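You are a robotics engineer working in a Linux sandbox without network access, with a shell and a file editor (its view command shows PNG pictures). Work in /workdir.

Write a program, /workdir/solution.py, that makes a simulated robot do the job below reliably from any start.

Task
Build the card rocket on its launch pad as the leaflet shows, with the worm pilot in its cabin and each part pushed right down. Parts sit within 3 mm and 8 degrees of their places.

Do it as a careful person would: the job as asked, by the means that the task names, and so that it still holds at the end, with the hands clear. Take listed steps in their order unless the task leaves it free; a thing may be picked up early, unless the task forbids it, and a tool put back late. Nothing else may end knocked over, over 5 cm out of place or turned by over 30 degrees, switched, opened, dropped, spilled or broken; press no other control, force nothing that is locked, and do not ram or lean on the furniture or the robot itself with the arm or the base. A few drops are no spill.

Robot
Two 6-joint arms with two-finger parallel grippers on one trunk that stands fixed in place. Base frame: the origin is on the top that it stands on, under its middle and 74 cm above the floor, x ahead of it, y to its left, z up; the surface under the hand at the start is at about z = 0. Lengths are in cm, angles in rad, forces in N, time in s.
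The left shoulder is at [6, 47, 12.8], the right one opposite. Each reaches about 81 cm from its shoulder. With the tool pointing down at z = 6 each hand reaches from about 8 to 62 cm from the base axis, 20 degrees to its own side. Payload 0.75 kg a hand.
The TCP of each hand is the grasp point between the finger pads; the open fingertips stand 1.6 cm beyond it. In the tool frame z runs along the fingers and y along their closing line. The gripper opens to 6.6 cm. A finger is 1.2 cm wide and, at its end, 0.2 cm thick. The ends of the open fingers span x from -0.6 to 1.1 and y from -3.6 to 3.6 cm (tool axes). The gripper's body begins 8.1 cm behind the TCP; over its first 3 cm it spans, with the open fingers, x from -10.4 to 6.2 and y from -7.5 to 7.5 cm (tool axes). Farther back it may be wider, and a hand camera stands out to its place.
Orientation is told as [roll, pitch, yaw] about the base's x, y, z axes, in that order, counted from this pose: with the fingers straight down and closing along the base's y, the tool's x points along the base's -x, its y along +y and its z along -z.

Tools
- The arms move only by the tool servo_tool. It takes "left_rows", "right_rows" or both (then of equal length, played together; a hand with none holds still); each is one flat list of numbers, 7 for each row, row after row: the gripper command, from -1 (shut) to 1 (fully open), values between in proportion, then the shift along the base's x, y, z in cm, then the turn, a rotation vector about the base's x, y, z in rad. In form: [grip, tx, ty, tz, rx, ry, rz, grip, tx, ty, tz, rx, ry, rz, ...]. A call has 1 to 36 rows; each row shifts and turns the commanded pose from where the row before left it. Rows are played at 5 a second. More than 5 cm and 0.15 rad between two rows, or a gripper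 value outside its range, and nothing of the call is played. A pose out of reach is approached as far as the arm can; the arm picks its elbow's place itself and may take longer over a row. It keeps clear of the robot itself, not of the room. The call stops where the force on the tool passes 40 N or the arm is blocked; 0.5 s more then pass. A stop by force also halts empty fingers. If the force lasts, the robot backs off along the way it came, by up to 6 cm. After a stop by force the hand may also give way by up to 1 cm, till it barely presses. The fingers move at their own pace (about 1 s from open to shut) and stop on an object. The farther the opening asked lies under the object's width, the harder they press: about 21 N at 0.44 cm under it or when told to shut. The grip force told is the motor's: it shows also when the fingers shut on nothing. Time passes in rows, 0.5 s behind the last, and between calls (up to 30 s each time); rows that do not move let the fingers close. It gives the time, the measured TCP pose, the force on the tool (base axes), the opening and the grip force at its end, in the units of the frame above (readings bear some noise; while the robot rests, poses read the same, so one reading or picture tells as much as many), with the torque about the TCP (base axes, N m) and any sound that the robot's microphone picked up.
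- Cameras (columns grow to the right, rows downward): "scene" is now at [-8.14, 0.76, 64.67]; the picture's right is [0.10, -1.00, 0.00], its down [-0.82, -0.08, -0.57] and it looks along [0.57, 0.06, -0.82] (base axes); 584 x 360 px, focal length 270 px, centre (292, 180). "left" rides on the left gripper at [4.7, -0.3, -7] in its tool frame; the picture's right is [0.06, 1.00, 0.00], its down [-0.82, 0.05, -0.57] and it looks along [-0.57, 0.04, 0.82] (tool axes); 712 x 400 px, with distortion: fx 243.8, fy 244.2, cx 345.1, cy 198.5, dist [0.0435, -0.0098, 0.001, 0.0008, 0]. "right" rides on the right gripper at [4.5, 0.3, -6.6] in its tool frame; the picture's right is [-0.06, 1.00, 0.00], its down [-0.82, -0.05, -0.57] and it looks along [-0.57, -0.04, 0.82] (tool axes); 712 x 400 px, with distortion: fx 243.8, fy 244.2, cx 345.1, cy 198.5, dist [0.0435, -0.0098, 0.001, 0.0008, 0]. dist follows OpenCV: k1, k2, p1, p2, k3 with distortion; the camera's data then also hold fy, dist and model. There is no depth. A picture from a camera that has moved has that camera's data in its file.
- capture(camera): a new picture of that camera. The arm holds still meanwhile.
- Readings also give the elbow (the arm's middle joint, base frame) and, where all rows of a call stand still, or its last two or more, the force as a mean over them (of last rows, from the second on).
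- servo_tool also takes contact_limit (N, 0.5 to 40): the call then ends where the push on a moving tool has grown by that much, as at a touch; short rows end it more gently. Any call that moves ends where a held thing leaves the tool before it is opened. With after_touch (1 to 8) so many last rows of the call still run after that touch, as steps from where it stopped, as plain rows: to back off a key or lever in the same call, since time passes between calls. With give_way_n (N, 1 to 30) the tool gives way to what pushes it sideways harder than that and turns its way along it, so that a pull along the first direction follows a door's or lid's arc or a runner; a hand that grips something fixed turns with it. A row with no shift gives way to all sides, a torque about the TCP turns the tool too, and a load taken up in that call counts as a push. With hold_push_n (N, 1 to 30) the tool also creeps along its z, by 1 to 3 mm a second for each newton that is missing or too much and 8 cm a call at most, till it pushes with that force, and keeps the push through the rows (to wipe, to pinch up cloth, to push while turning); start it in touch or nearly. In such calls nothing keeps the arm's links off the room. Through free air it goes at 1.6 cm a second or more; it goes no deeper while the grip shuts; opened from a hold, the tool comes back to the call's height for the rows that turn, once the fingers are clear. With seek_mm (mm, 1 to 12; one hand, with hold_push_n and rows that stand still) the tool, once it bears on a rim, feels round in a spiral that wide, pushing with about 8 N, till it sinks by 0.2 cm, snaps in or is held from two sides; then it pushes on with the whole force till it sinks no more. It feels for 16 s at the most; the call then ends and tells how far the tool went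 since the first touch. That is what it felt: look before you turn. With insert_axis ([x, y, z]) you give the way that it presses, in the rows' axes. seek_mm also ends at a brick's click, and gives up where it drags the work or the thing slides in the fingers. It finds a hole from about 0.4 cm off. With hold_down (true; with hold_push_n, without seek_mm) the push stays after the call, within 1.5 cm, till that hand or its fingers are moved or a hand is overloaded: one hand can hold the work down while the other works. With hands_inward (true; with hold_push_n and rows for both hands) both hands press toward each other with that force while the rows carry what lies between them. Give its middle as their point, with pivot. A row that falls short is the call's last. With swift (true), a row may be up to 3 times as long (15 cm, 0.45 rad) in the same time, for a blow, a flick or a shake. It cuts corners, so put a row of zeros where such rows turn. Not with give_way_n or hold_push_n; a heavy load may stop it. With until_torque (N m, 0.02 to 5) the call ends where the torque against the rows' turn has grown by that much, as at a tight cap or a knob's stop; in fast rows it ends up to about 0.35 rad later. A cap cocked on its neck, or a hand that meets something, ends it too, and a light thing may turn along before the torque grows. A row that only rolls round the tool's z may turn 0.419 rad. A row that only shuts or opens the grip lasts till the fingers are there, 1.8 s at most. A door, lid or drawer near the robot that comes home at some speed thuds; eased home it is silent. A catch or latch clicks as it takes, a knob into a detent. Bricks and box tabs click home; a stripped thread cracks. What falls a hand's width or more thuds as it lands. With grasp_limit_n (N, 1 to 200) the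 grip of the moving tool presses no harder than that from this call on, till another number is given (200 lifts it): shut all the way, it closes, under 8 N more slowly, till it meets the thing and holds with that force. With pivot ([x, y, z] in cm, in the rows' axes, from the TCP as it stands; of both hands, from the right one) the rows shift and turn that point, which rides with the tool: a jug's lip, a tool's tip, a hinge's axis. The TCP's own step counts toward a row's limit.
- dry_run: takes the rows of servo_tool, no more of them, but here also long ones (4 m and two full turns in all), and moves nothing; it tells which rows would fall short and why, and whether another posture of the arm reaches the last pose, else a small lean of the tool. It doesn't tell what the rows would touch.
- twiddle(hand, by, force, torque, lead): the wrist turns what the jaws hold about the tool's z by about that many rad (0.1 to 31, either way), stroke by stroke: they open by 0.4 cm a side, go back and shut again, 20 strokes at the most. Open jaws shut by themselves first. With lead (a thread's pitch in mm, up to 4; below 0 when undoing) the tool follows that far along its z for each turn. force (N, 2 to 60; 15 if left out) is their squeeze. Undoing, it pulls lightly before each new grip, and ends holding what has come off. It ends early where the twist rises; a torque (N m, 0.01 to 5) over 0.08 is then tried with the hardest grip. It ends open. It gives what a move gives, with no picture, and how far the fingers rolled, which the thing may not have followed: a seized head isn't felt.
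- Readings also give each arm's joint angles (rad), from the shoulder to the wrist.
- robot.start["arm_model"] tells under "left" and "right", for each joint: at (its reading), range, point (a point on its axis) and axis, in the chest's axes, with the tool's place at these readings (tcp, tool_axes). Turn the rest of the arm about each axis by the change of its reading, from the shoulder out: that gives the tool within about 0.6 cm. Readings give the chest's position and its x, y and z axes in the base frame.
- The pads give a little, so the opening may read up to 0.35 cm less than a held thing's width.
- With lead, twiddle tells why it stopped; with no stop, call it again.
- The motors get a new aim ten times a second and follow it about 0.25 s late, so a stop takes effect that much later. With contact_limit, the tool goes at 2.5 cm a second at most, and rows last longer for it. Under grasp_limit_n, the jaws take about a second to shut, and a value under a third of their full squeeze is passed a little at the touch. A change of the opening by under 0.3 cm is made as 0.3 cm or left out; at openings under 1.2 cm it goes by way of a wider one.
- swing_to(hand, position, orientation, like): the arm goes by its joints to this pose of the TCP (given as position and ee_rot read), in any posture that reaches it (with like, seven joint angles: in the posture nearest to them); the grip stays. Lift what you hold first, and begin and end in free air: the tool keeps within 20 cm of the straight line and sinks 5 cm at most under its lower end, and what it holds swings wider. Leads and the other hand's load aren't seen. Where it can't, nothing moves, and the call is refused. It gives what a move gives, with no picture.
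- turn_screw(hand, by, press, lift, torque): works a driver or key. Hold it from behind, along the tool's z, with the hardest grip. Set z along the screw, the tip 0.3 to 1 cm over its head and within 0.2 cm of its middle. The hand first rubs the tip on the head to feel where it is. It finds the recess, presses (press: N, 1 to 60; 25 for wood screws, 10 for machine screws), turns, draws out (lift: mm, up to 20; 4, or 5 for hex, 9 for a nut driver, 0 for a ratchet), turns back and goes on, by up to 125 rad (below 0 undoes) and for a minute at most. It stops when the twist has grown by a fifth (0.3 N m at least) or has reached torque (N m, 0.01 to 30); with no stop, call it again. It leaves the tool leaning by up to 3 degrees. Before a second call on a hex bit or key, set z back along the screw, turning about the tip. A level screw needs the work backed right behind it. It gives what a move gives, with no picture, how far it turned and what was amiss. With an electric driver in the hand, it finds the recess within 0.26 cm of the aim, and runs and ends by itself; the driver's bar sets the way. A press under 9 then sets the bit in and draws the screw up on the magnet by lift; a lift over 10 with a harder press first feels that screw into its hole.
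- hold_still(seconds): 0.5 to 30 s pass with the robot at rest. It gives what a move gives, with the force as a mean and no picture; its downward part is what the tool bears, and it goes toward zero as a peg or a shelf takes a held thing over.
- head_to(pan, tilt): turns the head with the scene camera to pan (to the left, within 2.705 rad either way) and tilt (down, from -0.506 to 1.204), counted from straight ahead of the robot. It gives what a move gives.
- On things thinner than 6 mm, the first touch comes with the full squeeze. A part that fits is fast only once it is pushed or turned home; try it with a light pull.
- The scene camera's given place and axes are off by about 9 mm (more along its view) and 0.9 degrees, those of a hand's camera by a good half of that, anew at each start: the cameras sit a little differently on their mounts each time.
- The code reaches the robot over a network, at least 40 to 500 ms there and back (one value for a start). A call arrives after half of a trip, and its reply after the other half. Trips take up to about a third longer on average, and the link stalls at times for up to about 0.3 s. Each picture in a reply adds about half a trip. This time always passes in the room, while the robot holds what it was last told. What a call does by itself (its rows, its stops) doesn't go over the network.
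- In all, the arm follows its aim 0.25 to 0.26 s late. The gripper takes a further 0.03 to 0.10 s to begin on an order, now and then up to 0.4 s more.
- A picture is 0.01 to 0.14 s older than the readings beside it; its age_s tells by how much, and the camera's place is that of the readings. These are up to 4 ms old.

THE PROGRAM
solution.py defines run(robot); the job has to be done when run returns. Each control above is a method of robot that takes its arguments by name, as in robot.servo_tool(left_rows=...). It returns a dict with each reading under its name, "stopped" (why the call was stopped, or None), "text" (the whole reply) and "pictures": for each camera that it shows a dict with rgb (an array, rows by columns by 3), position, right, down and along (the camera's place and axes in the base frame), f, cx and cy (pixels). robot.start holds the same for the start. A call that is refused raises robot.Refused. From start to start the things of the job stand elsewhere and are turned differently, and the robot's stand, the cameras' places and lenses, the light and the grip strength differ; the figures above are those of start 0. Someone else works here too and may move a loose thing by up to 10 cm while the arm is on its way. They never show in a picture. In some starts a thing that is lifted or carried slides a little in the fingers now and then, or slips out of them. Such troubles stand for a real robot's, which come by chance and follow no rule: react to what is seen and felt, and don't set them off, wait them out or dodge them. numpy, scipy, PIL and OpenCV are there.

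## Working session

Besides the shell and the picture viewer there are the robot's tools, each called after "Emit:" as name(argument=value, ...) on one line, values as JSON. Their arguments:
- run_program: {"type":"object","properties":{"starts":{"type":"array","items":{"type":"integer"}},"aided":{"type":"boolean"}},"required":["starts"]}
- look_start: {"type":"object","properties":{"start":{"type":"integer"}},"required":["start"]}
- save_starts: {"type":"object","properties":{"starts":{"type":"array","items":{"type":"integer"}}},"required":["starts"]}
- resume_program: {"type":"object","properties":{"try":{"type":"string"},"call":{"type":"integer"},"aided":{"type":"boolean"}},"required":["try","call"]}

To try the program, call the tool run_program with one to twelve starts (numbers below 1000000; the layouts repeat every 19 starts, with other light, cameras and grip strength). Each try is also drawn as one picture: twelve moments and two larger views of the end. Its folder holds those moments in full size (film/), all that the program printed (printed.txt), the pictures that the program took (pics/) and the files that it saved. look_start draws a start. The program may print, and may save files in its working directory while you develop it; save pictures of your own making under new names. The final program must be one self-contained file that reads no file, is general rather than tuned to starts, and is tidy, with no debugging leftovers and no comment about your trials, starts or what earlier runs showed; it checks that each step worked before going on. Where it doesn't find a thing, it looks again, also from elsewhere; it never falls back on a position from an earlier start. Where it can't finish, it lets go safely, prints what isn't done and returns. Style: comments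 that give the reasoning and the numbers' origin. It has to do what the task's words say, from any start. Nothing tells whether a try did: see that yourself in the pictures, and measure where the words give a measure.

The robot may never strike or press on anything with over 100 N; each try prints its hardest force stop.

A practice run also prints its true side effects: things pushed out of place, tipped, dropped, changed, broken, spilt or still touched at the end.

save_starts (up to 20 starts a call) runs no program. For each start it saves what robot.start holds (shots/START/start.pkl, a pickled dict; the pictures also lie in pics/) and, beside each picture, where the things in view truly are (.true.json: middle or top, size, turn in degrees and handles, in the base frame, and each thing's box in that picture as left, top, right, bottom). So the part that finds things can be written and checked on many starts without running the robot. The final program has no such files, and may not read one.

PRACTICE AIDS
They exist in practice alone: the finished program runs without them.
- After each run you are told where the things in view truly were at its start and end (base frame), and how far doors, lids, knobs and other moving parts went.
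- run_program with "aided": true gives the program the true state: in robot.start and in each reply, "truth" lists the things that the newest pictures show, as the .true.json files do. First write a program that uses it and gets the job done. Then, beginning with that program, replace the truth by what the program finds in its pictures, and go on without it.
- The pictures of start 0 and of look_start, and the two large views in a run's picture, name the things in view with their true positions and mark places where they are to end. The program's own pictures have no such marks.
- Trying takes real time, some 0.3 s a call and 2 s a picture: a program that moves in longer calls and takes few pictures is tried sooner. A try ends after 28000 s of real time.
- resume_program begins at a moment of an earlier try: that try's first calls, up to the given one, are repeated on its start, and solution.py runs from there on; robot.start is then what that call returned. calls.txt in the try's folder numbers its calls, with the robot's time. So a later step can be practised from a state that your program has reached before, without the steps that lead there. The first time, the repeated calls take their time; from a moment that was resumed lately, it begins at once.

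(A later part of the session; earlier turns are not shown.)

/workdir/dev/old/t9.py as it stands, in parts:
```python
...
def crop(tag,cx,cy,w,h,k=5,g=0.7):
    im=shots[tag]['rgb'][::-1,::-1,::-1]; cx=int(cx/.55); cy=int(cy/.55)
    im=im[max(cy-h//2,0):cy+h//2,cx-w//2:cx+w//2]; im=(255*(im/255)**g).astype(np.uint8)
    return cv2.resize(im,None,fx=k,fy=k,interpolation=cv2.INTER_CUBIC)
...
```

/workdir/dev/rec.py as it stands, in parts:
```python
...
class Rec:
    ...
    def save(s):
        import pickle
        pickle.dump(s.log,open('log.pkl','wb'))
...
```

Emit:
run_program(starts=[38002,38004,38006,38007,38011,38012,38013,38014,38016,38018])

```text
start 38002: the program ran to its end; ended at 715 s after 528 calls; force stops 0; side effects: none; picture: runs/060_start38002/film.png
truly, at the start (base frame, cm): launch pad middle [38.7, -2.5, 2.4], turned -90.0 degrees; fin card middle [25.2, 5.5, 3.6], turned -90.0 degrees; fin card middle [25.2, -10.5, 3.6], turned -90.0 degrees; slit tube middle [32.5, 25.0, 3.6], turned 55.0 degrees; cabin deck middle [25.6, -26.6, 2.3], turned -163.0 degrees; worm pilot middle [32.4, -21.0, 3.4], turned 100.0 degrees; cabin tube middle [41.9, 14.9, 4.1], turned -101.0 degrees; nose cone middle [38.6, -23.8, 4.2], turned 101.0 degrees; rocket project board middle [46.2, -2.5, 1.2], turned -90.0 degrees; rocket leaflet middle [62.1, -2.5, 14.2], turned -90.0 degrees
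truly, at the end (base frame, cm): launch pad middle [38.9, -2.5, 2.4], turned -90.0 degrees; fin card middle [39.0, -2.5, 5.4], turned -90.0 degrees; fin card middle [39.0, -2.5, 5.4], turned 180.0 degrees; slit tube middle [38.9, -2.5, 8.4], turned 0.0 degrees; cabin deck middle [38.9, -2.6, 12.3], turned -39.0 degrees; worm pilot middle [38.9, -2.6, 15.5], turned -85.0 degrees; cabin tube middle [38.9, -2.6, 16.2], turned -90.0 degrees; nose cone middle [39.0, -2.7, 21.5], turned 132.0 degrees; blue tape gun middle [31.3, 67.7, 2.9], turned 5.0 degrees; rocket project board middle [46.2, -2.5, 1.2], turned -90.0 degrees
The rocket is built.

start 38004: the program ran to its end; ended at 627 s after 476 calls; force stops 0; side effects: none; picture: runs/060_start38004/film.png
truly, at the start (base frame, cm): launch pad middle [34.1, -7.7, 2.4], turned -91.0 degrees; fin card middle [20.8, 0.6, 3.6], turned -91.0 degrees; fin card middle [20.5, -15.3, 3.6], turned -91.0 degrees; slit tube middle [9.5, 7.5, 2.4], turned -2.0 degrees; cabin deck middle [37.9, -26.0, 2.7], turned 176.0 degrees; worm pilot middle [22.9, -28.7, 3.4], turned 7.0 degrees; cabin tube middle [35.6, 10.1, 4.1], turned 126.0 degrees; nose cone middle [24.6, -23.1, 4.2], turned 5.0 degrees; rocket project board middle [41.6, -7.8, 1.2], turned -91.0 degrees; rocket leaflet middle [57.5, -8.2, 14.2], turned -91.0 degrees
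truly, at the end (base frame, cm): launch pad middle [34.3, -7.4, 2.4], turned -91.0 degrees; fin card middle [34.3, -7.4, 5.4], turned -91.0 degrees; slit tube middle [34.3, -7.4, 8.4], turned -91.0 degrees; cabin deck middle [34.3, -7.4, 12.3], turned -155.0 degrees; worm pilot middle [34.3, -7.4, 15.5], turned -92.0 degrees; cabin tube middle [34.3, -7.4, 16.2], turned 90.0 degrees; nose cone middle [34.2, -7.4, 21.5], turned -26.0 degrees; rocket project board middle [41.6, -7.8, 1.2], turned -91.0 degrees; blue tape gun middle [26.4, 62.7, 2.9], turned 5.0 degrees; rocket leaflet middle [57.5, -8.2, 14.2], turned -91.0 degrees
Setback: no free way for the left arm.
The rocket is built.

start 38006: the program ran to its end; ended at 632 s after 465 calls; force stops 0; side effects: none; picture: runs/060_start38006/film.png
truly, at the start (base frame, cm): launch pad middle [28.7, -2.5, 2.4], turned -90.0 degrees; fin card middle [15.2, 5.5, 3.6], turned -90.0 degrees; fin card middle [15.2, -10.5, 3.6], turned -90.0 degrees; slit tube middle [22.4, 23.1, 4.0], turned 140.0 degrees; cabin deck middle [36.5, -25.3, 2.7], turned 59.0 degrees; worm pilot middle [22.6, -21.3, 3.4], turned -95.0 degrees; cabin tube middle [37.3, 25.5, 3.2], turned 142.0 degrees; nose cone middle [29.0, -17.2, 4.2], turned -84.0 degrees; rocket leaflet middle [52.1, -2.5, 14.2], turned -90.0 degrees; rocket project board middle [36.2, -2.5, 1.2], turned -90.0 degrees
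truly, at the end (base frame, cm): launch pad middle [28.8, -2.6, 2.4], turned -90.0 degrees; fin card middle [28.8, -2.5, 5.4], turned -90.0 degrees; fin card middle [28.8, -2.5, 5.4], turned 180.0 degrees; slit tube middle [28.8, -2.5, 8.4], turned -180.0 degrees; cabin deck middle [28.8, -2.5, 12.3], turned 87.0 degrees; worm pilot middle [28.8, -2.5, 15.5], turned -89.0 degrees; cabin tube middle [28.8, -2.5, 16.2], turned 90.0 degrees; nose cone middle [28.8, -2.5, 21.5], turned -86.0 degrees; rocket project board middle [36.2, -2.5, 1.2], turned -90.0 degrees; blue tape gun middle [21.4, 67.7, 2.9], turned 5.0 degrees; rocket leaflet middle [52.1, -2.5, 14.2], turned -90.0 degrees
The rocket is built.

start 38007: the program ran to its end; ended at 693 s after 466 calls; force stops 0; side effects: none; picture: runs/060_start38007/film.png
truly, at the start (base frame, cm): launch pad middle [28.7, -7.5, 2.4], turned -90.0 degrees; fin card middle [15.2, 0.5, 3.6], turned -90.0 degrees; fin card middle [15.2, -15.5, 3.6], turned -90.0 degrees; slit tube middle [39.1, 18.7, 3.6], turned 3.0 degrees; cabin deck middle [30.3, -32.2, 2.2], turned 78.0 degrees; worm pilot middle [17.5, -25.9, 3.4], turned 116.0 degrees; cabin tube middle [15.9, 14.7, 4.1], turned -176.0 degrees; nose cone middle [28.2, -24.5, 4.2], turned -90.0 degrees; rocket project board middle [36.2, -7.5, 1.2], turned -90.0 degrees; rocket leaflet middle [52.1, -7.5, 14.2], turned -90.0 degrees
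truly, at the end (base frame, cm): launch pad middle [28.8, -7.2, 2.4], turned -90.0 degrees; fin card middle [28.9, -7.2, 5.4], turned -90.0 degrees; fin card middle [28.9, -7.2, 5.4], turned 180.0 degrees; slit tube middle [28.8, -7.3, 8.4], turned 0.0 degrees; cabin deck middle [28.8, -7.3, 12.3], turned -161.0 degrees; worm pilot middle [28.8, -7.4, 15.5], turned -90.0 degrees; cabin tube middle [28.8, -7.3, 16.2], turned 180.0 degrees; nose cone middle [28.9, -7.4, 21.5], turned -90.0 degrees; rocket project board middle [36.2, -7.5, 1.2], turned -90.0 degrees; blue tape gun middle [21.3, 62.7, 2.9], turned 5.0 degrees; rocket leaflet middle [52.1, -7.5, 14.2], turned -90.0 degrees
The rocket is built.

start 38011: the program ran to its end; ended at 728 s after 484 calls; force stops 0; side effects: none; picture: runs/060_start38011/film.png
truly, at the start (base frame, cm): launch pad middle [35.3, -0.1, 2.4], turned -81.0 degrees; fin card middle [20.8, 5.8, 3.6], turned -81.0 degrees; fin card middle [23.2, -10.1, 3.6], turned -81.0 degrees; slit tube middle [32.4, 25.4, 4.0], turned -177.0 degrees; cabin deck middle [46.4, -21.5, 2.7], turned 20.0 degrees; worm pilot middle [30.4, -23.7, 3.4], turned 37.0 degrees; cabin tube middle [19.9, 20.7, 4.1], turned 63.0 degrees; nose cone middle [23.1, -22.6, 4.2], turned -18.0 degrees; rocket project board middle [42.7, 1.0, 1.2], turned -81.0 degrees; rocket leaflet middle [58.4, 3.5, 14.2], turned -81.0 degrees
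truly, at the end (base frame, cm): launch pad middle [35.4, -0.1, 2.4], turned -82.0 degrees; fin card middle [35.4, -0.1, 5.4], turned -82.0 degrees; fin card middle [35.4, -0.1, 5.4], turned -172.0 degrees; slit tube middle [35.4, -0.1, 8.4], turned -172.0 degrees; cabin deck middle [35.4, -0.1, 12.3], turned 49.0 degrees; worm pilot middle [35.4, -0.2, 15.5], turned -82.0 degrees; cabin tube middle [35.4, -0.1, 16.2], turned 98.0 degrees; nose cone middle [35.4, -0.2, 21.5], turned -18.0 degrees; blue tape gun middle [31.4, 67.7, 2.9], turned 5.0 degrees; rocket project board middle [42.8, 1.0, 1.2], turned -81.0 degrees
The rocket is built.

start 38012: the program ran to its end; ended at 622 s after 450 calls; force stops 0; side effects: none; picture: runs/060_start38012/film.png
truly, at the start (base frame, cm): launch pad middle [33.4, -1.3, 2.4], turned -81.0 degrees; fin card middle [18.8, 4.5, 3.6], turned -81.0 degrees; fin card middle [21.2, -11.3, 3.6], turned -81.0 degrees; slit tube middle [26.2, 20.0, 4.5], turned -144.0 degrees; cabin deck middle [42.4, -24.6, 2.3], turned 99.0 degrees; worm pilot middle [33.7, -16.1, 3.4], turned -175.0 degrees; cabin tube middle [27.4, 12.3, 4.1], turned -167.0 degrees; nose cone middle [34.0, -21.5, 4.2], turned 15.0 degrees; rocket project board middle [40.8, -0.2, 1.2], turned -81.0 degrees; rocket leaflet middle [56.4, 2.2, 14.2], turned -81.0 degrees
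truly, at the end (base frame, cm): launch pad middle [33.4, -1.3, 2.4], turned -81.0 degrees; fin card middle [33.4, -1.3, 5.4], turned -81.0 degrees; fin card middle [33.4, -1.3, 5.4], turned -171.0 degrees; slit tube middle [33.4, -1.3, 8.4], turned -171.0 degrees; cabin deck middle [33.4, -1.3, 12.3], turned -137.0 degrees; worm pilot middle [33.4, -1.3, 15.5], turned -81.0 degrees; cabin tube middle [33.4, -1.3, 16.2], turned -171.0 degrees; nose cone middle [33.5, -1.3, 21.5], turned 43.0 degrees; blue tape gun middle [31.4, 67.7, 2.9], turned 5.0 degrees; rocket project board middle [40.8, -0.2, 1.2], turned -81.0 degrees; rocket leaflet middle [56.5, 2.2, 14.2], turned -81.0 degrees
The rocket is built.

start 38013: the program ran to its end; ended at 657 s after 506 calls; force stops 0; side effects: none; picture: runs/060_start38013/film.png
truly, at the start (base frame, cm): launch pad middle [31.0, -7.3, 2.4], turned -93.0 degrees; fin card middle [17.9, 1.4, 3.6], turned -93.0 degrees; fin card middle [17.1, -14.6, 3.6], turned -93.0 degrees; slit tube middle [22.5, 12.2, 4.5], turned 99.0 degrees; cabin deck middle [39.6, -26.3, 2.7], turned -3.0 degrees; worm pilot middle [25.3, -32.6, 1.1], turned 164.0 degrees; cabin tube middle [39.3, 17.7, 3.6], turned -18.0 degrees; nose cone middle [29.6, -24.2, 4.2], turned -93.0 degrees; rocket project board middle [38.5, -7.7, 1.2], turned -93.0 degrees; rocket leaflet middle [54.3, -8.5, 14.2], turned -93.0 degrees
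truly, at the end (base frame, cm): launch pad middle [31.1, -7.0, 2.4], turned -93.0 degrees; fin card middle [31.1, -6.9, 5.4], turned -93.0 degrees; fin card middle [31.1, -6.9, 5.4], turned 177.0 degrees; slit tube middle [31.2, -6.9, 8.4], turned 87.0 degrees; cabin deck middle [31.2, -6.9, 12.3], turned 24.0 degrees; worm pilot middle [31.2, -7.0, 15.5], turned -93.0 degrees; cabin tube middle [31.2, -6.9, 16.2], turned -93.0 degrees; nose cone middle [31.2, -6.9, 21.5], turned -93.0 degrees; rocket project board middle [38.5, -7.7, 1.2], turned -93.0 degrees; blue tape gun middle [26.3, 62.7, 2.9], turned 5.0 degrees; rocket leaflet middle [54.3, -8.5, 14.2], turned -93.0 degrees
The rocket is built.

start 38014: the program ran to its end; ended at 605 s after 485 calls; force stops 0; side effects: none; picture: runs/060_start38014/film.png
truly, at the start (base frame, cm): launch pad middle [28.4, 0.0, 2.4], turned -87.0 degrees; fin card middle [14.5, 7.4, 3.6], turned -87.0 degrees; fin card middle [15.3, -8.6, 3.6], turned -87.0 degrees; slit tube middle [18.1, 18.7, 4.5], turned -171.0 degrees; cabin deck middle [36.7, -19.1, 2.7], turned 91.0 degrees; worm pilot middle [18.4, -20.9, 3.4], turned 41.0 degrees; cabin tube middle [31.2, 20.2, 4.1], turned -176.0 degrees; nose cone middle [3.7, -16.6, 2.0], turned 31.0 degrees; rocket leaflet middle [51.7, 1.1, 14.2], turned -87.0 degrees; rocket project board middle [35.9, 0.4, 1.2], turned -87.0 degrees
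truly, at the end (base frame, cm): launch pad middle [28.4, 0.1, 2.4], turned -87.0 degrees; fin card middle [28.4, 0.1, 5.4], turned -87.0 degrees; fin card middle [28.4, 0.1, 5.4], turned -177.0 degrees; slit tube middle [28.4, 0.1, 8.4], turned -177.0 degrees; cabin deck middle [28.4, 0.1, 12.3], turned 120.0 degrees; worm pilot middle [28.4, 0.1, 15.5], turned -87.0 degrees; cabin tube middle [28.4, 0.1, 16.2], turned -178.0 degrees; nose cone middle [28.4, 0.2, 21.5], turned 25.0 degrees; rocket project board middle [35.9, 0.4, 1.2], turned -87.0 degrees; rocket leaflet middle [51.7, 1.1, 14.2], turned -87.0 degrees
The rocket is built.

start 38016: the program ran to its end; ended at 680 s after 464 calls; force stops 0; side effects: none; picture: runs/060_start38016/film.png
truly, at the start (base frame, cm): launch pad middle [27.7, -6.2, 2.4], turned 138.0 degrees; fin card middle [13.8, 2.5, 3.6], turned -88.0 degrees; fin card middle [14.4, -13.5, 3.6], turned -88.0 degrees; slit tube middle [30.9, 12.1, 4.5], turned 167.0 degrees; cabin deck middle [36.0, -26.3, 2.7], turned -125.0 degrees; worm pilot middle [18.4, -24.5, 3.4], turned 172.0 degrees; cabin tube middle [27.4, 24.2, 3.2], turned -50.0 degrees; nose cone middle [27.4, -24.5, 4.2], turned 4.0 degrees; rocket leaflet middle [50.9, -4.2, 14.2], turned -88.0 degrees; rocket project board middle [35.1, -4.8, 1.2], turned -88.0 degrees
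truly, at the end (base frame, cm): launch pad middle [27.7, -6.2, 2.4], turned 138.0 degrees; fin card middle [27.7, -6.1, 5.4], turned -42.0 degrees; fin card middle [27.7, -6.1, 5.4], turned -132.0 degrees; slit tube middle [27.7, -6.1, 8.4], turned 138.0 degrees; cabin deck middle [27.6, -6.1, 12.3], turned -78.0 degrees; worm pilot middle [27.6, -6.0, 15.5], turned 137.0 degrees; cabin tube middle [27.6, -6.1, 16.2], turned -44.0 degrees; nose cone middle [27.6, -6.1, 21.5], turned 20.0 degrees; rocket project board middle [35.1, -4.8, 1.2], turned -88.0 degrees; rocket leaflet middle [50.9, -4.2, 14.2], turned -88.0 degrees; blue tape gun middle [21.3, 67.7, 2.9], turned 5.0 degrees
The rocket is built.

start 38018: the program ran to its end; ended at 720 s after 472 calls; force stops 0; side effects: none; picture: runs/060_start38018/film.png
truly, at the start (base frame, cm): launch pad middle [33.7, -2.5, 2.4], turned -90.0 degrees; fin card middle [20.2, 5.5, 3.6], turned -90.0 degrees; fin card middle [20.2, -10.5, 3.6], turned -90.0 degrees; slit tube middle [33.0, 25.1, 3.6], turned 13.0 degrees; cabin deck middle [30.6, -26.7, 2.3], turned 173.0 degrees; worm pilot middle [25.7, -19.5, 3.4], turned -90.0 degrees; cabin tube middle [27.5, 13.5, 4.1], turned 54.0 degrees; nose cone middle [21.5, -32.4, 2.0], turned -119.0 degrees; rocket project board middle [41.2, -2.5, 1.2], turned -90.0 degrees; rocket leaflet middle [57.1, -2.5, 14.2], turned -90.0 degrees
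truly, at the end (base frame, cm): launch pad middle [33.7, -2.5, 2.4], turned -90.0 degrees; fin card middle [33.8, -2.5, 5.4], turned -90.0 degrees; slit tube middle [33.8, -2.5, 8.4], turned 0.0 degrees; cabin deck middle [33.8, -2.5, 12.3], turned -68.0 degrees; worm pilot middle [33.8, -2.5, 15.5], turned -90.0 degrees; cabin tube middle [33.9, -2.5, 16.2], turned 89.0 degrees; nose cone middle [33.9, -2.5, 21.5], turned -101.0 degrees; rocket project board middle [41.2, -2.5, 1.2], turned -90.0 degrees; blue tape gun middle [26.4, 67.7, 2.9], turned 5.0 degrees; rocket leaflet middle [57.1, -2.5, 14.2], turned -90.0 degrees
The rocket is built.
```

```bash
cd /workdir; python3 - <<'EOF'
from PIL import Image
import glob,os
W=Image.new('RGB',(4*356,3*300))
for r,s in enumerate(('38004','38018','38002')):
    fs=sorted(glob.glob(f'runs/060_start{s}/pics/*.png'))
    sc=[f for f in fs if 'scene' in f][-1]; hand=[f for f in fs if 'scene' not in f][-2:]
    end=sorted(glob.glob(f'runs/060_start{s}/film/*.png'))[-1]
    im=Image.open(end); print(im.size)
    w,h=im.size
    W.paste(im.crop((int(w*.4),int(h*.25),int(w*.65),int(h*.65))).resize((356,300),Image.LANCZOS),(0,r*300))
    im=Image.open(sc); W.paste(im.crop((230,80,390,215)).resize((356,300),Image.LANCZOS),(356,r*300))
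    for k,f in enumerate(hand): W.paste(Image.open(f).crop((178,0,534,300)),((2+k)*356,r*300))
W.save('dev/v060.png')
EOF
cat runs/060_start38004/printed.txt; awk '{printf "%s:%s ", $1, substr($4,1,1)}' runs/060_start38002/calls.txt | tail -c 1400
```

```text
(640, 400)
(640, 400)
(640, 400)
Setback: no free way for the left arm.
The rocket is built.
s 296:c 297:s 298:s 299:c 300:s 301:c 302:s 303:c 304:s 305:s 306:c 307:s 308:s 309:s 310:s 311:s 312:s 313:s 314:s 315:s 316:s 317:s 318:s 319:s 320:c 321:s 322:c 323:s 324:s 325:s 326:s 327:s 328:s 329:s 330:s 331:s 332:s 333:s 334:s 335:s 336:c 337:s 338:s 339:c 340:s 341:c 342:s 343:c 344:s 345:s 346:c 347:s 348:s 349:s 350:s 351:s 352:s 353:s 354:s 355:s 356:s 357:s 358:s 359:s 360:c 361:s 362:c 363:s 364:s 365:c 366:c 367:s 368:s 369:s 370:s 371:s 372:c 373:c 374:s 375:s 376:s 377:s 378:s 379:s 380:s 381:s 382:s 383:c 384:c 385:s 386:s 387:c 388:c 389:s 390:s 391:c 392:s 393:s 394:c 395:s 396:c 397:s 398:s 399:c 400:s 401:c 402:s 403:s 404:c 405:s 406:s 407:s 408:s 409:s 410:s 411:s 412:s 413:s 414:s 415:s 416:s 417:s 418:s 419:s 420:c 421:s 422:c 423:s 424:s 425:c 426:c 427:s 428:s 429:s 430:s 431:s 432:s 433:c 434:c 435:s 436:s 437:s 438:s 439:s 440:s 441:s 442:s 443:s 444:s 445:s 446:s 447:s 448:s 449:c 450:c 451:s 452:s 453:s 454:s 455:s 456:c 457:c 458:s 459:s 460:s 461:s 462:c 463:c 464:s 465:s 466:c 467:c 468:s 469:s 470:c 471:s 472:s 473:c 474:s 475:c 476:s 477:s 478:c 479:s 480:s 481:s 482:s 483:s 484:s 485:s 486:s 487:s 488:s 489:s 490:s 491:s 492:s 493:s 494:s 495:s 496:c 497:s 498:c 499:s 500:s 501:c 502:c 503:s 504:s 505:s 506:s 507:s 508:s 509:s 510:s 511:s 512:c 513:c 514:s 515:s 516:s 517:s 518:s 519:s 520:s 521:c 522:c 523:s 524:s 525:c 526:c 527:s 528:s 
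```

View /workdir/dev/v060.png

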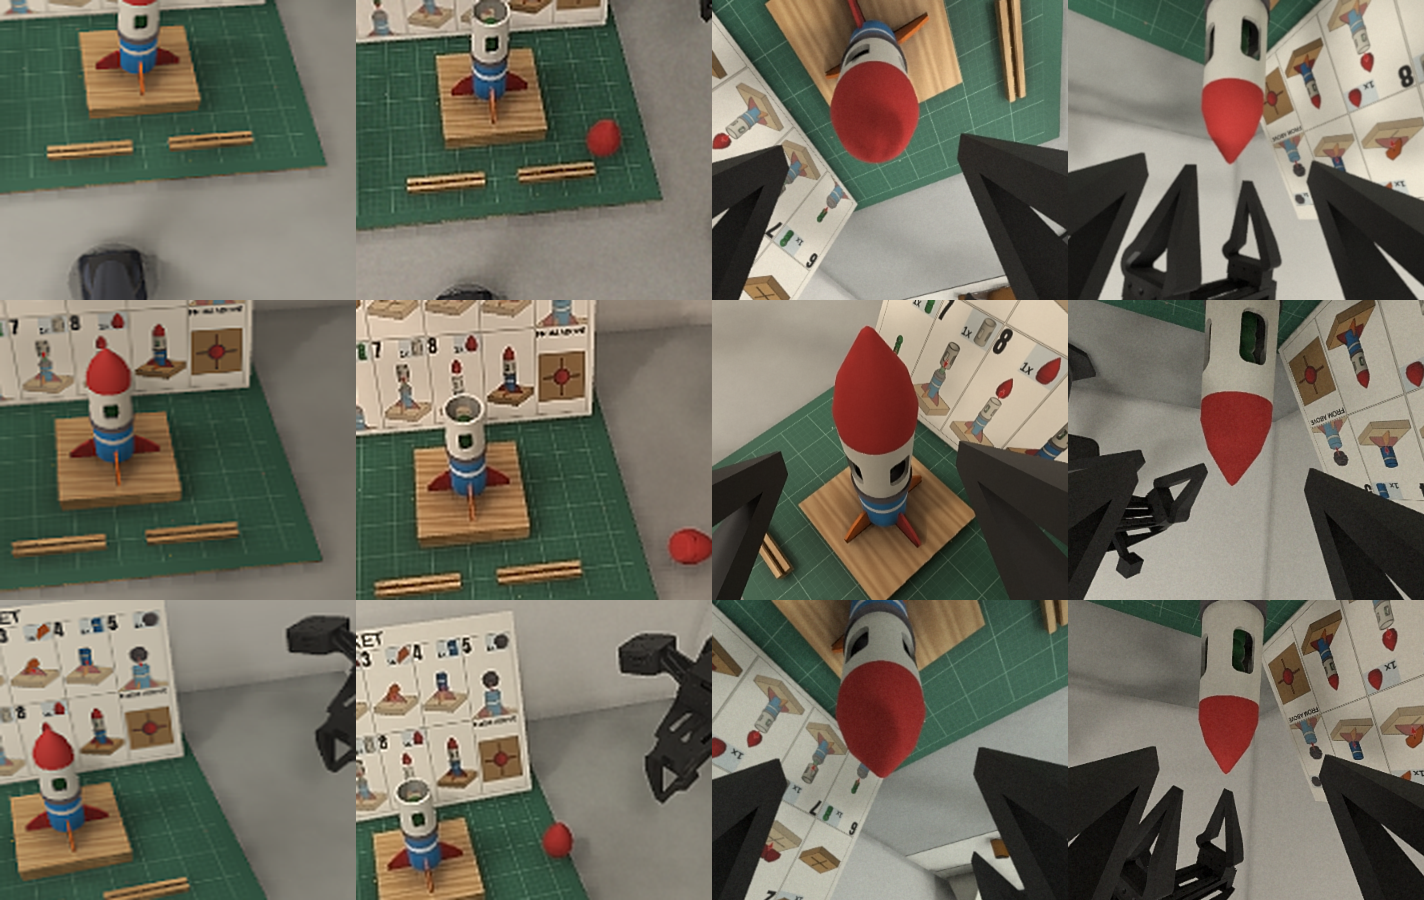

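View /workdir/runs/060_start38004/film.png

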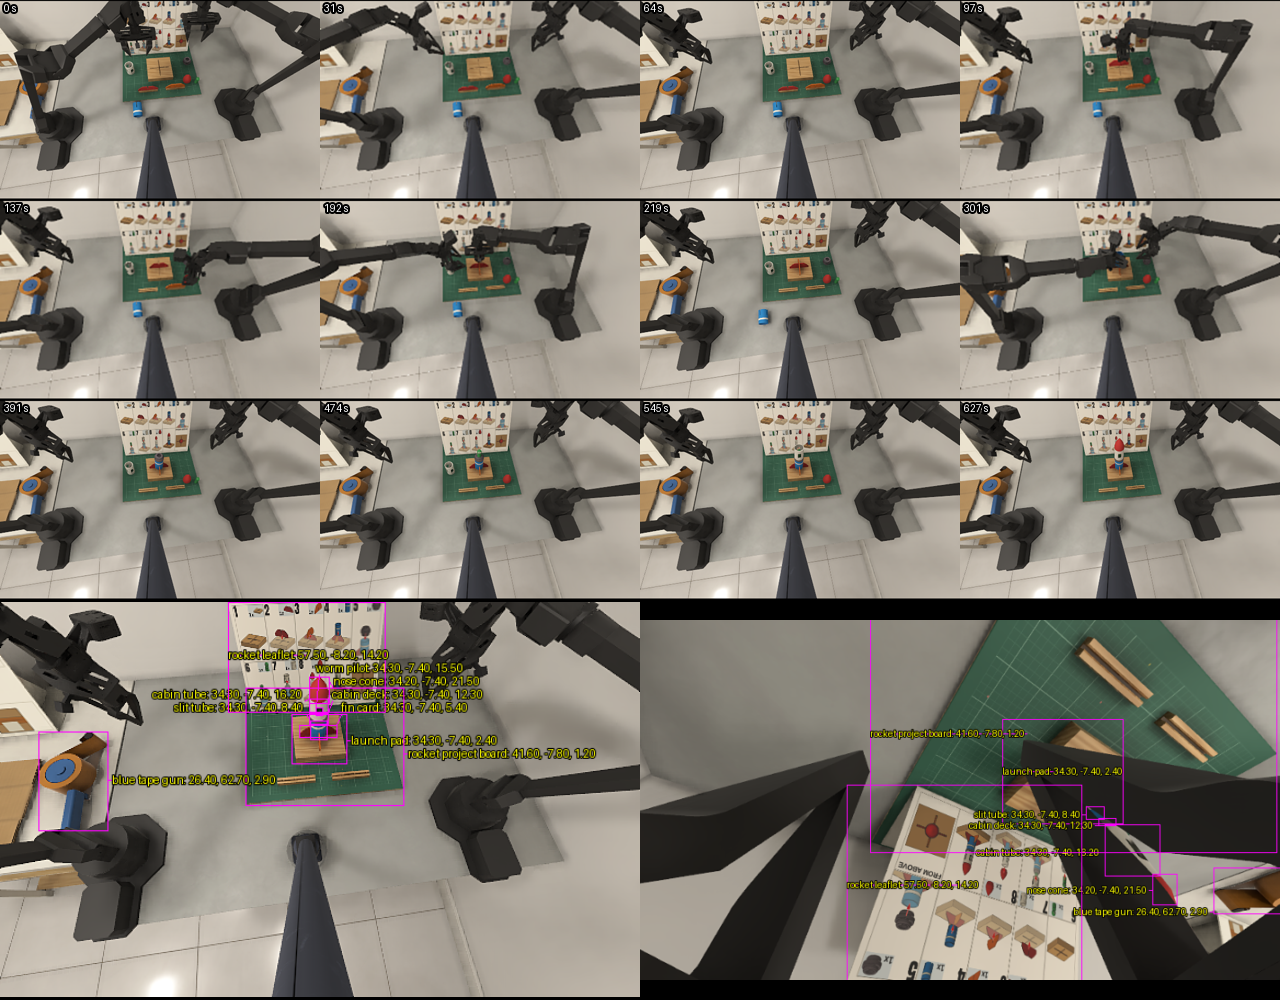

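```bash
cd /workdir; python3 - <<'EOF'
from PIL import Image,ImageDraw
import glob,os
def caps(s):
    c=[l.split() for l in open(f'runs/060_start{s}/calls.txt') if 'capture' in l]
    fs=sorted(glob.glob(f'runs/060_start{s}/pics/*.png'))
    fs=[f for f in fs if not os.path.basename(f).startswith('000')]
    print(len(c),len(fs)); return list(zip(c,fs))
sel=[(c,f) for c,f in caps('38004') if 195<float(c[1])<290]
W=Image.new('RGB',(4*356,((len(sel)+3)//4)*200))
for i,(c,f) in enumerate(sel):
    im=Image.open(f).resize((356,200)); ImageDraw.Draw(im).text((2,2),' '.join(c[:2])+os.path.basename(f),fill='yellow'); W.paste(im,((i%4)*356,(i//4)*200))
W.save('dev/v060a.png')
sel=[(c,f) for c,f in caps('38002') if 398<int(c[0])<468]
W=Image.new('RGB',(6*260,((len(sel)+5)//6)*260))
for i,(c,f) in enumerate(sel):
    im=Image.open(f).crop((225,20,485,280)); ImageDraw.Draw(im).text((2,2),' '.join(c[:2])+os.path.basename(f),fill='yellow'); W.paste(im,((i%6)*260,(i//6)*260))
W.save('dev/v060b.png')
EOF
awk '$2>195 && $2<262' runs/060_start38004/calls.txt | tr '\n' ';'
```

```text
115 115
128 128
154 196.6 s servo_tool;155 196.7 s capture;156 196.9 s capture;157 200.3 s servo_tool;158 203.8 s servo_tool;159 204.0 s capture;160 205.4 s servo_tool;161 210.5 s servo_tool;162 210.6 s capture;163 214.4 s servo_tool;164 214.6 s capture;165 218.5 s servo_tool;166 218.6 s capture;167 220.2 s servo_tool;168 225.9 s servo_tool;169 226.1 s capture;170 230.8 s servo_tool;171 230.9 s capture;172 233.3 s servo_tool;173 237.5 s servo_tool;174 237.6 s capture;175 238.9 s servo_tool;176 239.7 s servo_tool;177 240.6 s servo_tool;178 241.4 s servo_tool;179 242.3 s servo_tool;180 243.2 s servo_tool;181 244.1 s servo_tool;182 244.9 s servo_tool;183 245.7 s servo_tool;184 246.6 s servo_tool;185 247.4 s servo_tool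;186 248.3 s servo_tool;187 251.2 s servo_tool;188 252.8 s servo_tool;189 252.9 s capture;190 256.0 s servo_tool;191 257.3 s servo_tool;192 258.5 s servo_tool;193 259.8 s servo_tool;194 261.0 s servo_tool;
```

View /workdir/dev/v060a.png

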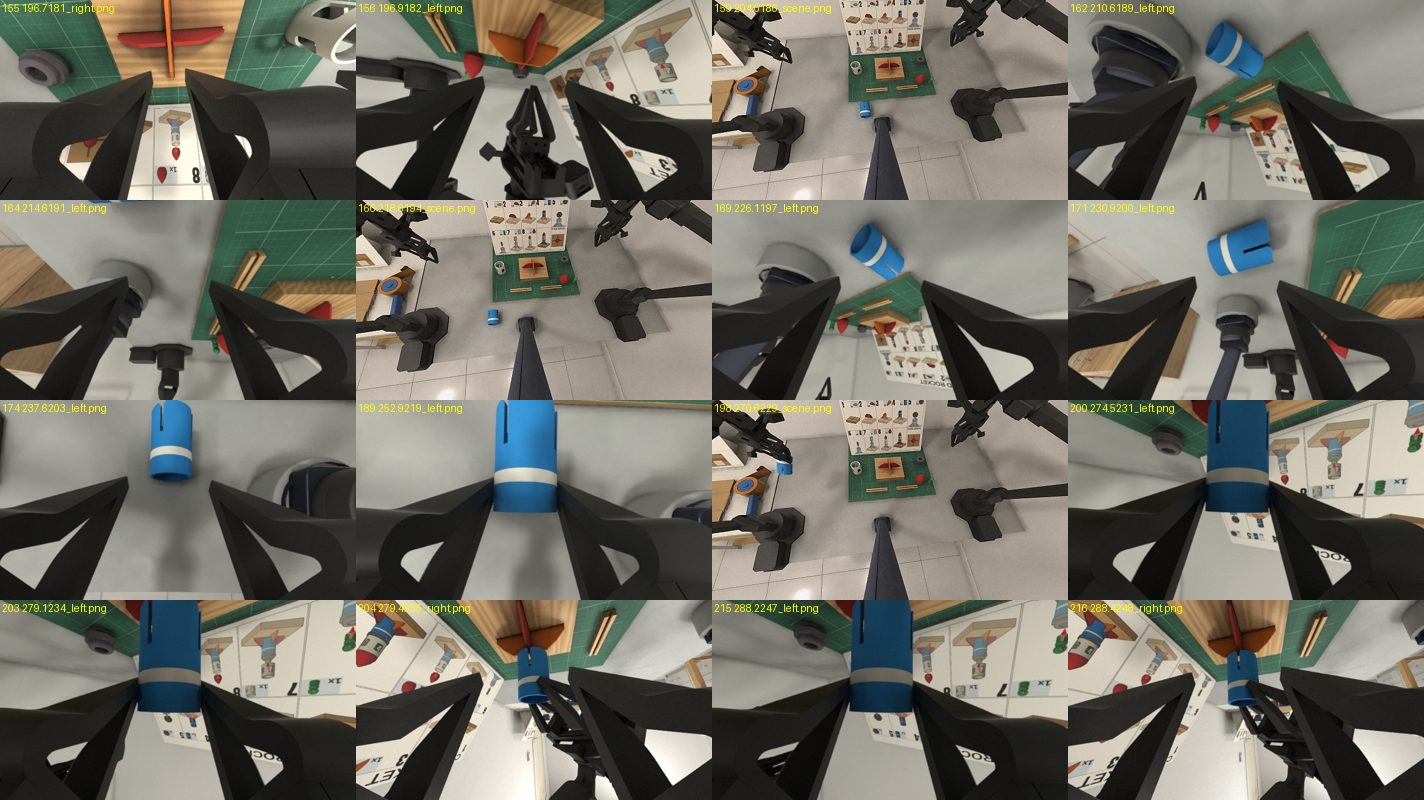

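View /workdir/dev/v060b.png

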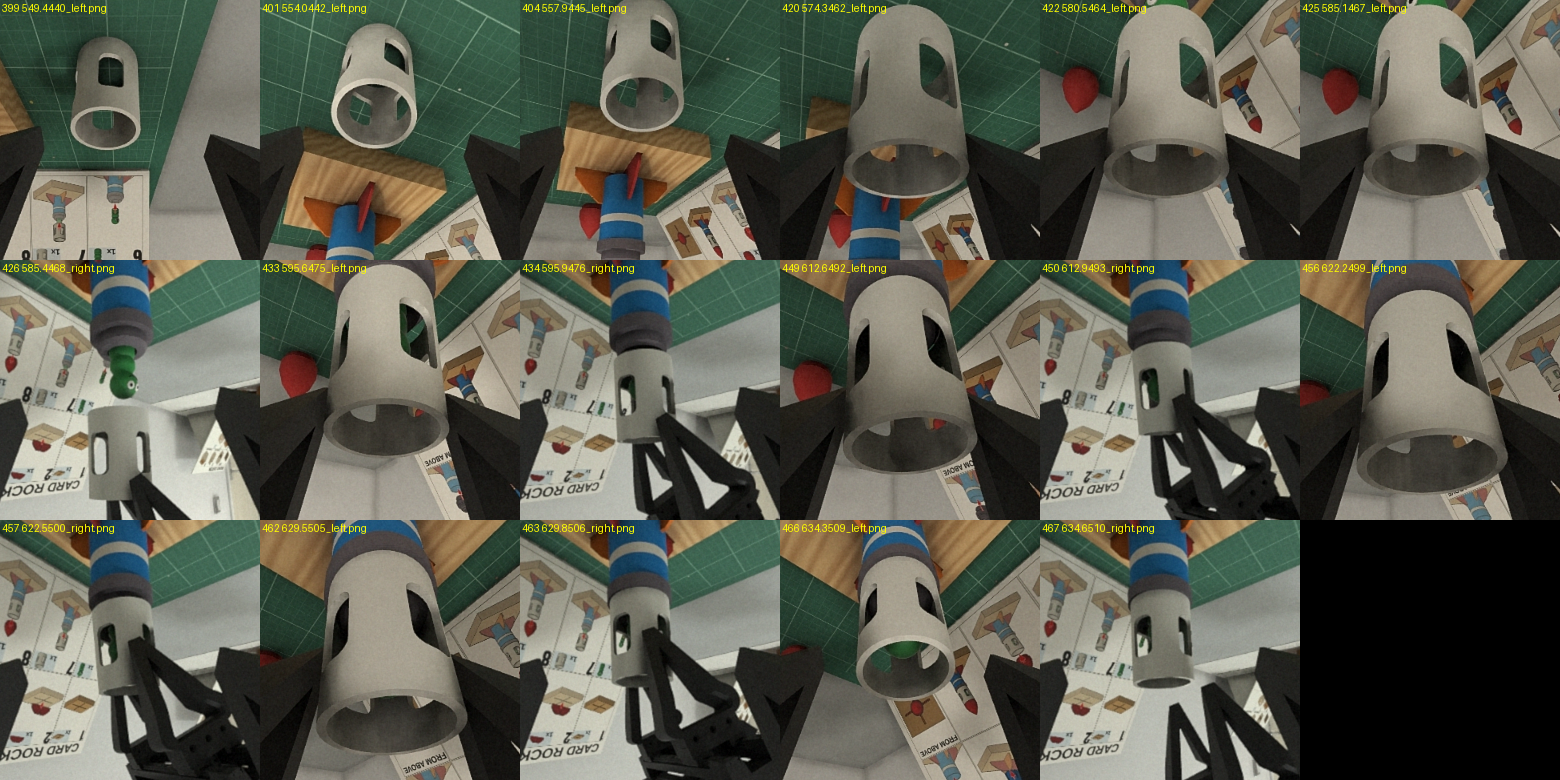

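```bash
cd /workdir; cp runs/054_start36113/solution.py solution.py; cat solution.py | head -3
```

```text
def run(robot):
    seen = {}
    for cam in ("scene", "left", "right"):
```

Emit:
resume_program(try="060_start38002", call=432, aided=true)

```text
start 38002: the program ran to its end; ended at 596 s after 3 calls; force stops 0; side effects: rocket cabin is still touched; picture: runs/061_start38002/film.png
truly, at the start (base frame, cm): launch pad middle [38.7, -2.5, 2.4], turned -90.0 degrees; fin card middle [25.2, 5.5, 3.6], turned -90.0 degrees; fin card middle [25.2, -10.5, 3.6], turned -90.0 degrees; slit tube middle [32.5, 25.0, 3.6], turned 55.0 degrees; cabin deck middle [25.6, -26.6, 2.3], turned -163.0 degrees; worm pilot middle [32.4, -21.0, 3.4], turned 100.0 degrees; cabin tube middle [41.9, 14.9, 4.1], turned -101.0 degrees; nose cone middle [38.6, -23.8, 4.2], turned 101.0 degrees; rocket project board middle [46.2, -2.5, 1.2], turned -90.0 degrees; rocket leaflet middle [62.1, -2.5, 14.2], turned -90.0 degrees
truly, at the end (base frame, cm): launch pad middle [38.9, -2.4, 2.4], turned -90.0 degrees; fin card middle [38.9, -2.4, 5.4], turned -90.0 degrees; fin card middle [38.9, -2.4, 5.4], turned 180.0 degrees; slit tube middle [39.0, -2.4, 8.4], turned 0.0 degrees; cabin deck middle [39.0, -2.5, 12.3], turned -42.0 degrees; worm pilot middle [39.1, -2.4, 15.5], turned -90.0 degrees; cabin tube middle [39.0, -2.3, 17.8], turned -91.0 degrees; nose cone middle [38.6, -23.8, 4.2], turned 101.0 degrees; rocket project board middle [46.2, -2.5, 1.2], turned -90.0 degrees; rocket leaflet middle [62.1, -2.5, 14.2], turned -90.0 degrees
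launch pad [38.9, -2.4, 2.4] -90.0 0
slit tube [39.0, -2.4, 8.4] 0.0 0
cabin deck [39.0, -2.5, 12.3] -42.0 0
worm pilot [39.1, -2.4, 15.5] -90.0 0
cabin tube [39.0, -2.3, 17.8] -91.0 1
left [38.8, -1.73, 21.37] [6.6, -10.5, 4.5]
right [32.08, -11.93, 22.36] [-0.5, -1.1, 1.7]
```

Emit:
resume_program(try="060_start38002", call=448, aided=true)

```text
start 38002: the program ran to its end; ended at 613 s after 3 calls; force stops 0; side effects: rocket cabin is still touched; picture: runs/062_start38002/film.png
truly, at the start (base frame, cm): launch pad middle [38.7, -2.5, 2.4], turned -90.0 degrees; fin card middle [25.2, 5.5, 3.6], turned -90.0 degrees; fin card middle [25.2, -10.5, 3.6], turned -90.0 degrees; slit tube middle [32.5, 25.0, 3.6], turned 55.0 degrees; cabin deck middle [25.6, -26.6, 2.3], turned -163.0 degrees; worm pilot middle [32.4, -21.0, 3.4], turned 100.0 degrees; cabin tube middle [41.9, 14.9, 4.1], turned -101.0 degrees; nose cone middle [38.6, -23.8, 4.2], turned 101.0 degrees; rocket project board middle [46.2, -2.5, 1.2], turned -90.0 degrees; rocket leaflet middle [62.1, -2.5, 14.2], turned -90.0 degrees
truly, at the end (base frame, cm): launch pad middle [38.9, -2.5, 2.4], turned -90.0 degrees; fin card middle [39.0, -2.5, 5.4], turned -90.0 degrees; fin card middle [38.9, -2.5, 5.4], turned -180.0 degrees; slit tube middle [39.0, -2.5, 8.4], turned 0.0 degrees; cabin deck middle [39.0, -2.7, 12.3], turned -44.0 degrees; worm pilot middle [39.0, -2.7, 15.4], turned -91.0 degrees; cabin tube middle [39.1, -2.2, 17.0], turned -96.0 degrees; nose cone middle [38.6, -23.8, 4.2], turned 101.0 degrees; rocket project board middle [46.2, -2.5, 1.2], turned -90.0 degrees; rocket leaflet middle [62.1, -2.5, 14.2], turned -90.0 degrees
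launch pad [38.9, -2.5, 2.4] -90.0 0
slit tube [39.0, -2.5, 8.4] 0.0 1
cabin deck [39.0, -2.7, 12.3] -44.0 1
worm pilot [39.0, -2.7, 15.4] -91.0 1
cabin tube [39.1, -2.2, 17.0] -96.0 5
left [38.94, -1.74, 19.69] [-1.3, 0.6, 7.0]
right [32.11, -11.88, 22.2] [0.5, 0.4, 2.2]
```

Emit:
resume_program(try="060_start38002", call=455, aided=true)

```text
start 38002: the program ran to its end; ended at 623 s after 3 calls; force stops 0; side effects: rocket cabin is still touched; picture: runs/063_start38002/film.png
truly, at the start (base frame, cm): launch pad middle [38.7, -2.5, 2.4], turned -90.0 degrees; fin card middle [25.2, 5.5, 3.6], turned -90.0 degrees; fin card middle [25.2, -10.5, 3.6], turned -90.0 degrees; slit tube middle [32.5, 25.0, 3.6], turned 55.0 degrees; cabin deck middle [25.6, -26.6, 2.3], turned -163.0 degrees; worm pilot middle [32.4, -21.0, 3.4], turned 100.0 degrees; cabin tube middle [41.9, 14.9, 4.1], turned -101.0 degrees; nose cone middle [38.6, -23.8, 4.2], turned 101.0 degrees; rocket project board middle [46.2, -2.5, 1.2], turned -90.0 degrees; rocket leaflet middle [62.1, -2.5, 14.2], turned -90.0 degrees
truly, at the end (base frame, cm): launch pad middle [38.9, -2.5, 2.4], turned -90.0 degrees; fin card middle [39.0, -2.5, 5.4], turned -90.0 degrees; fin card middle [38.9, -2.5, 5.4], turned 180.0 degrees; slit tube middle [39.0, -2.5, 8.4], turned 0.0 degrees; cabin deck middle [39.0, -2.6, 12.3], turned -40.0 degrees; worm pilot middle [39.0, -2.6, 15.5], turned -86.0 degrees; cabin tube middle [38.8, -2.5, 16.9], turned -91.0 degrees; nose cone middle [38.6, -23.8, 4.2], turned 101.0 degrees; rocket project board middle [46.2, -2.5, 1.2], turned -90.0 degrees; rocket leaflet middle [62.1, -2.5, 14.2], turned -90.0 degrees
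launch pad [38.9, -2.5, 2.4] -90.0 0
slit tube [39.0, -2.5, 8.4] 0.0 0
cabin deck [39.0, -2.6, 12.3] -40.0 0
worm pilot [39.0, -2.6, 15.5] -86.0 0
cabin tube [38.8, -2.5, 16.9] -91.0 3
left [38.62, -2.33, 18.72] [-4.4, 6.7, 2.4]
right [32.09, -11.87, 22.1] [0.1, 0.0, 1.2]
```

Emit:
resume_program(try="060_start38002", call=465, aided=true)

```text
start 38002: the program ran to its end; ended at 635 s after 3 calls; force stops 0; side effects: none; picture: runs/064_start38002/film.png
truly, at the start (base frame, cm): launch pad middle [38.7, -2.5, 2.4], turned -90.0 degrees; fin card middle [25.2, 5.5, 3.6], turned -90.0 degrees; fin card middle [25.2, -10.5, 3.6], turned -90.0 degrees; slit tube middle [32.5, 25.0, 3.6], turned 55.0 degrees; cabin deck middle [25.6, -26.6, 2.3], turned -163.0 degrees; worm pilot middle [32.4, -21.0, 3.4], turned 100.0 degrees; cabin tube middle [41.9, 14.9, 4.1], turned -101.0 degrees; nose cone middle [38.6, -23.8, 4.2], turned 101.0 degrees; rocket project board middle [46.2, -2.5, 1.2], turned -90.0 degrees; rocket leaflet middle [62.1, -2.5, 14.2], turned -90.0 degrees
truly, at the end (base frame, cm): launch pad middle [38.9, -2.5, 2.4], turned -90.0 degrees; fin card middle [39.0, -2.5, 5.4], turned -90.0 degrees; fin card middle [39.0, -2.5, 5.4], turned 180.0 degrees; slit tube middle [39.0, -2.5, 8.4], turned 0.0 degrees; cabin deck middle [39.0, -2.6, 12.3], turned -39.0 degrees; worm pilot middle [39.0, -2.6, 15.5], turned -85.0 degrees; cabin tube middle [39.0, -2.6, 16.2], turned -90.0 degrees; nose cone middle [38.6, -23.8, 4.2], turned 101.0 degrees; rocket project board middle [46.2, -2.5, 1.2], turned -90.0 degrees; rocket leaflet middle [62.1, -2.5, 14.2], turned -90.0 degrees
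launch pad [38.9, -2.5, 2.4] -90.0 0
slit tube [39.0, -2.5, 8.4] 0.0 0
cabin deck [39.0, -2.6, 12.3] -39.0 0
worm pilot [39.0, -2.6, 15.5] -85.0 0
cabin tube [39.0, -2.6, 16.2] -90.0 1
left [37.55, -1.07, 22.12] [-0.5, 0.4, -4.0]
right [32.09, -11.87, 22.04] [0.0, 0.0, 0.7]
```

```bash
cd /workdir; cp dev/old/final_060.py solution.py
```

```text
(no output)
```

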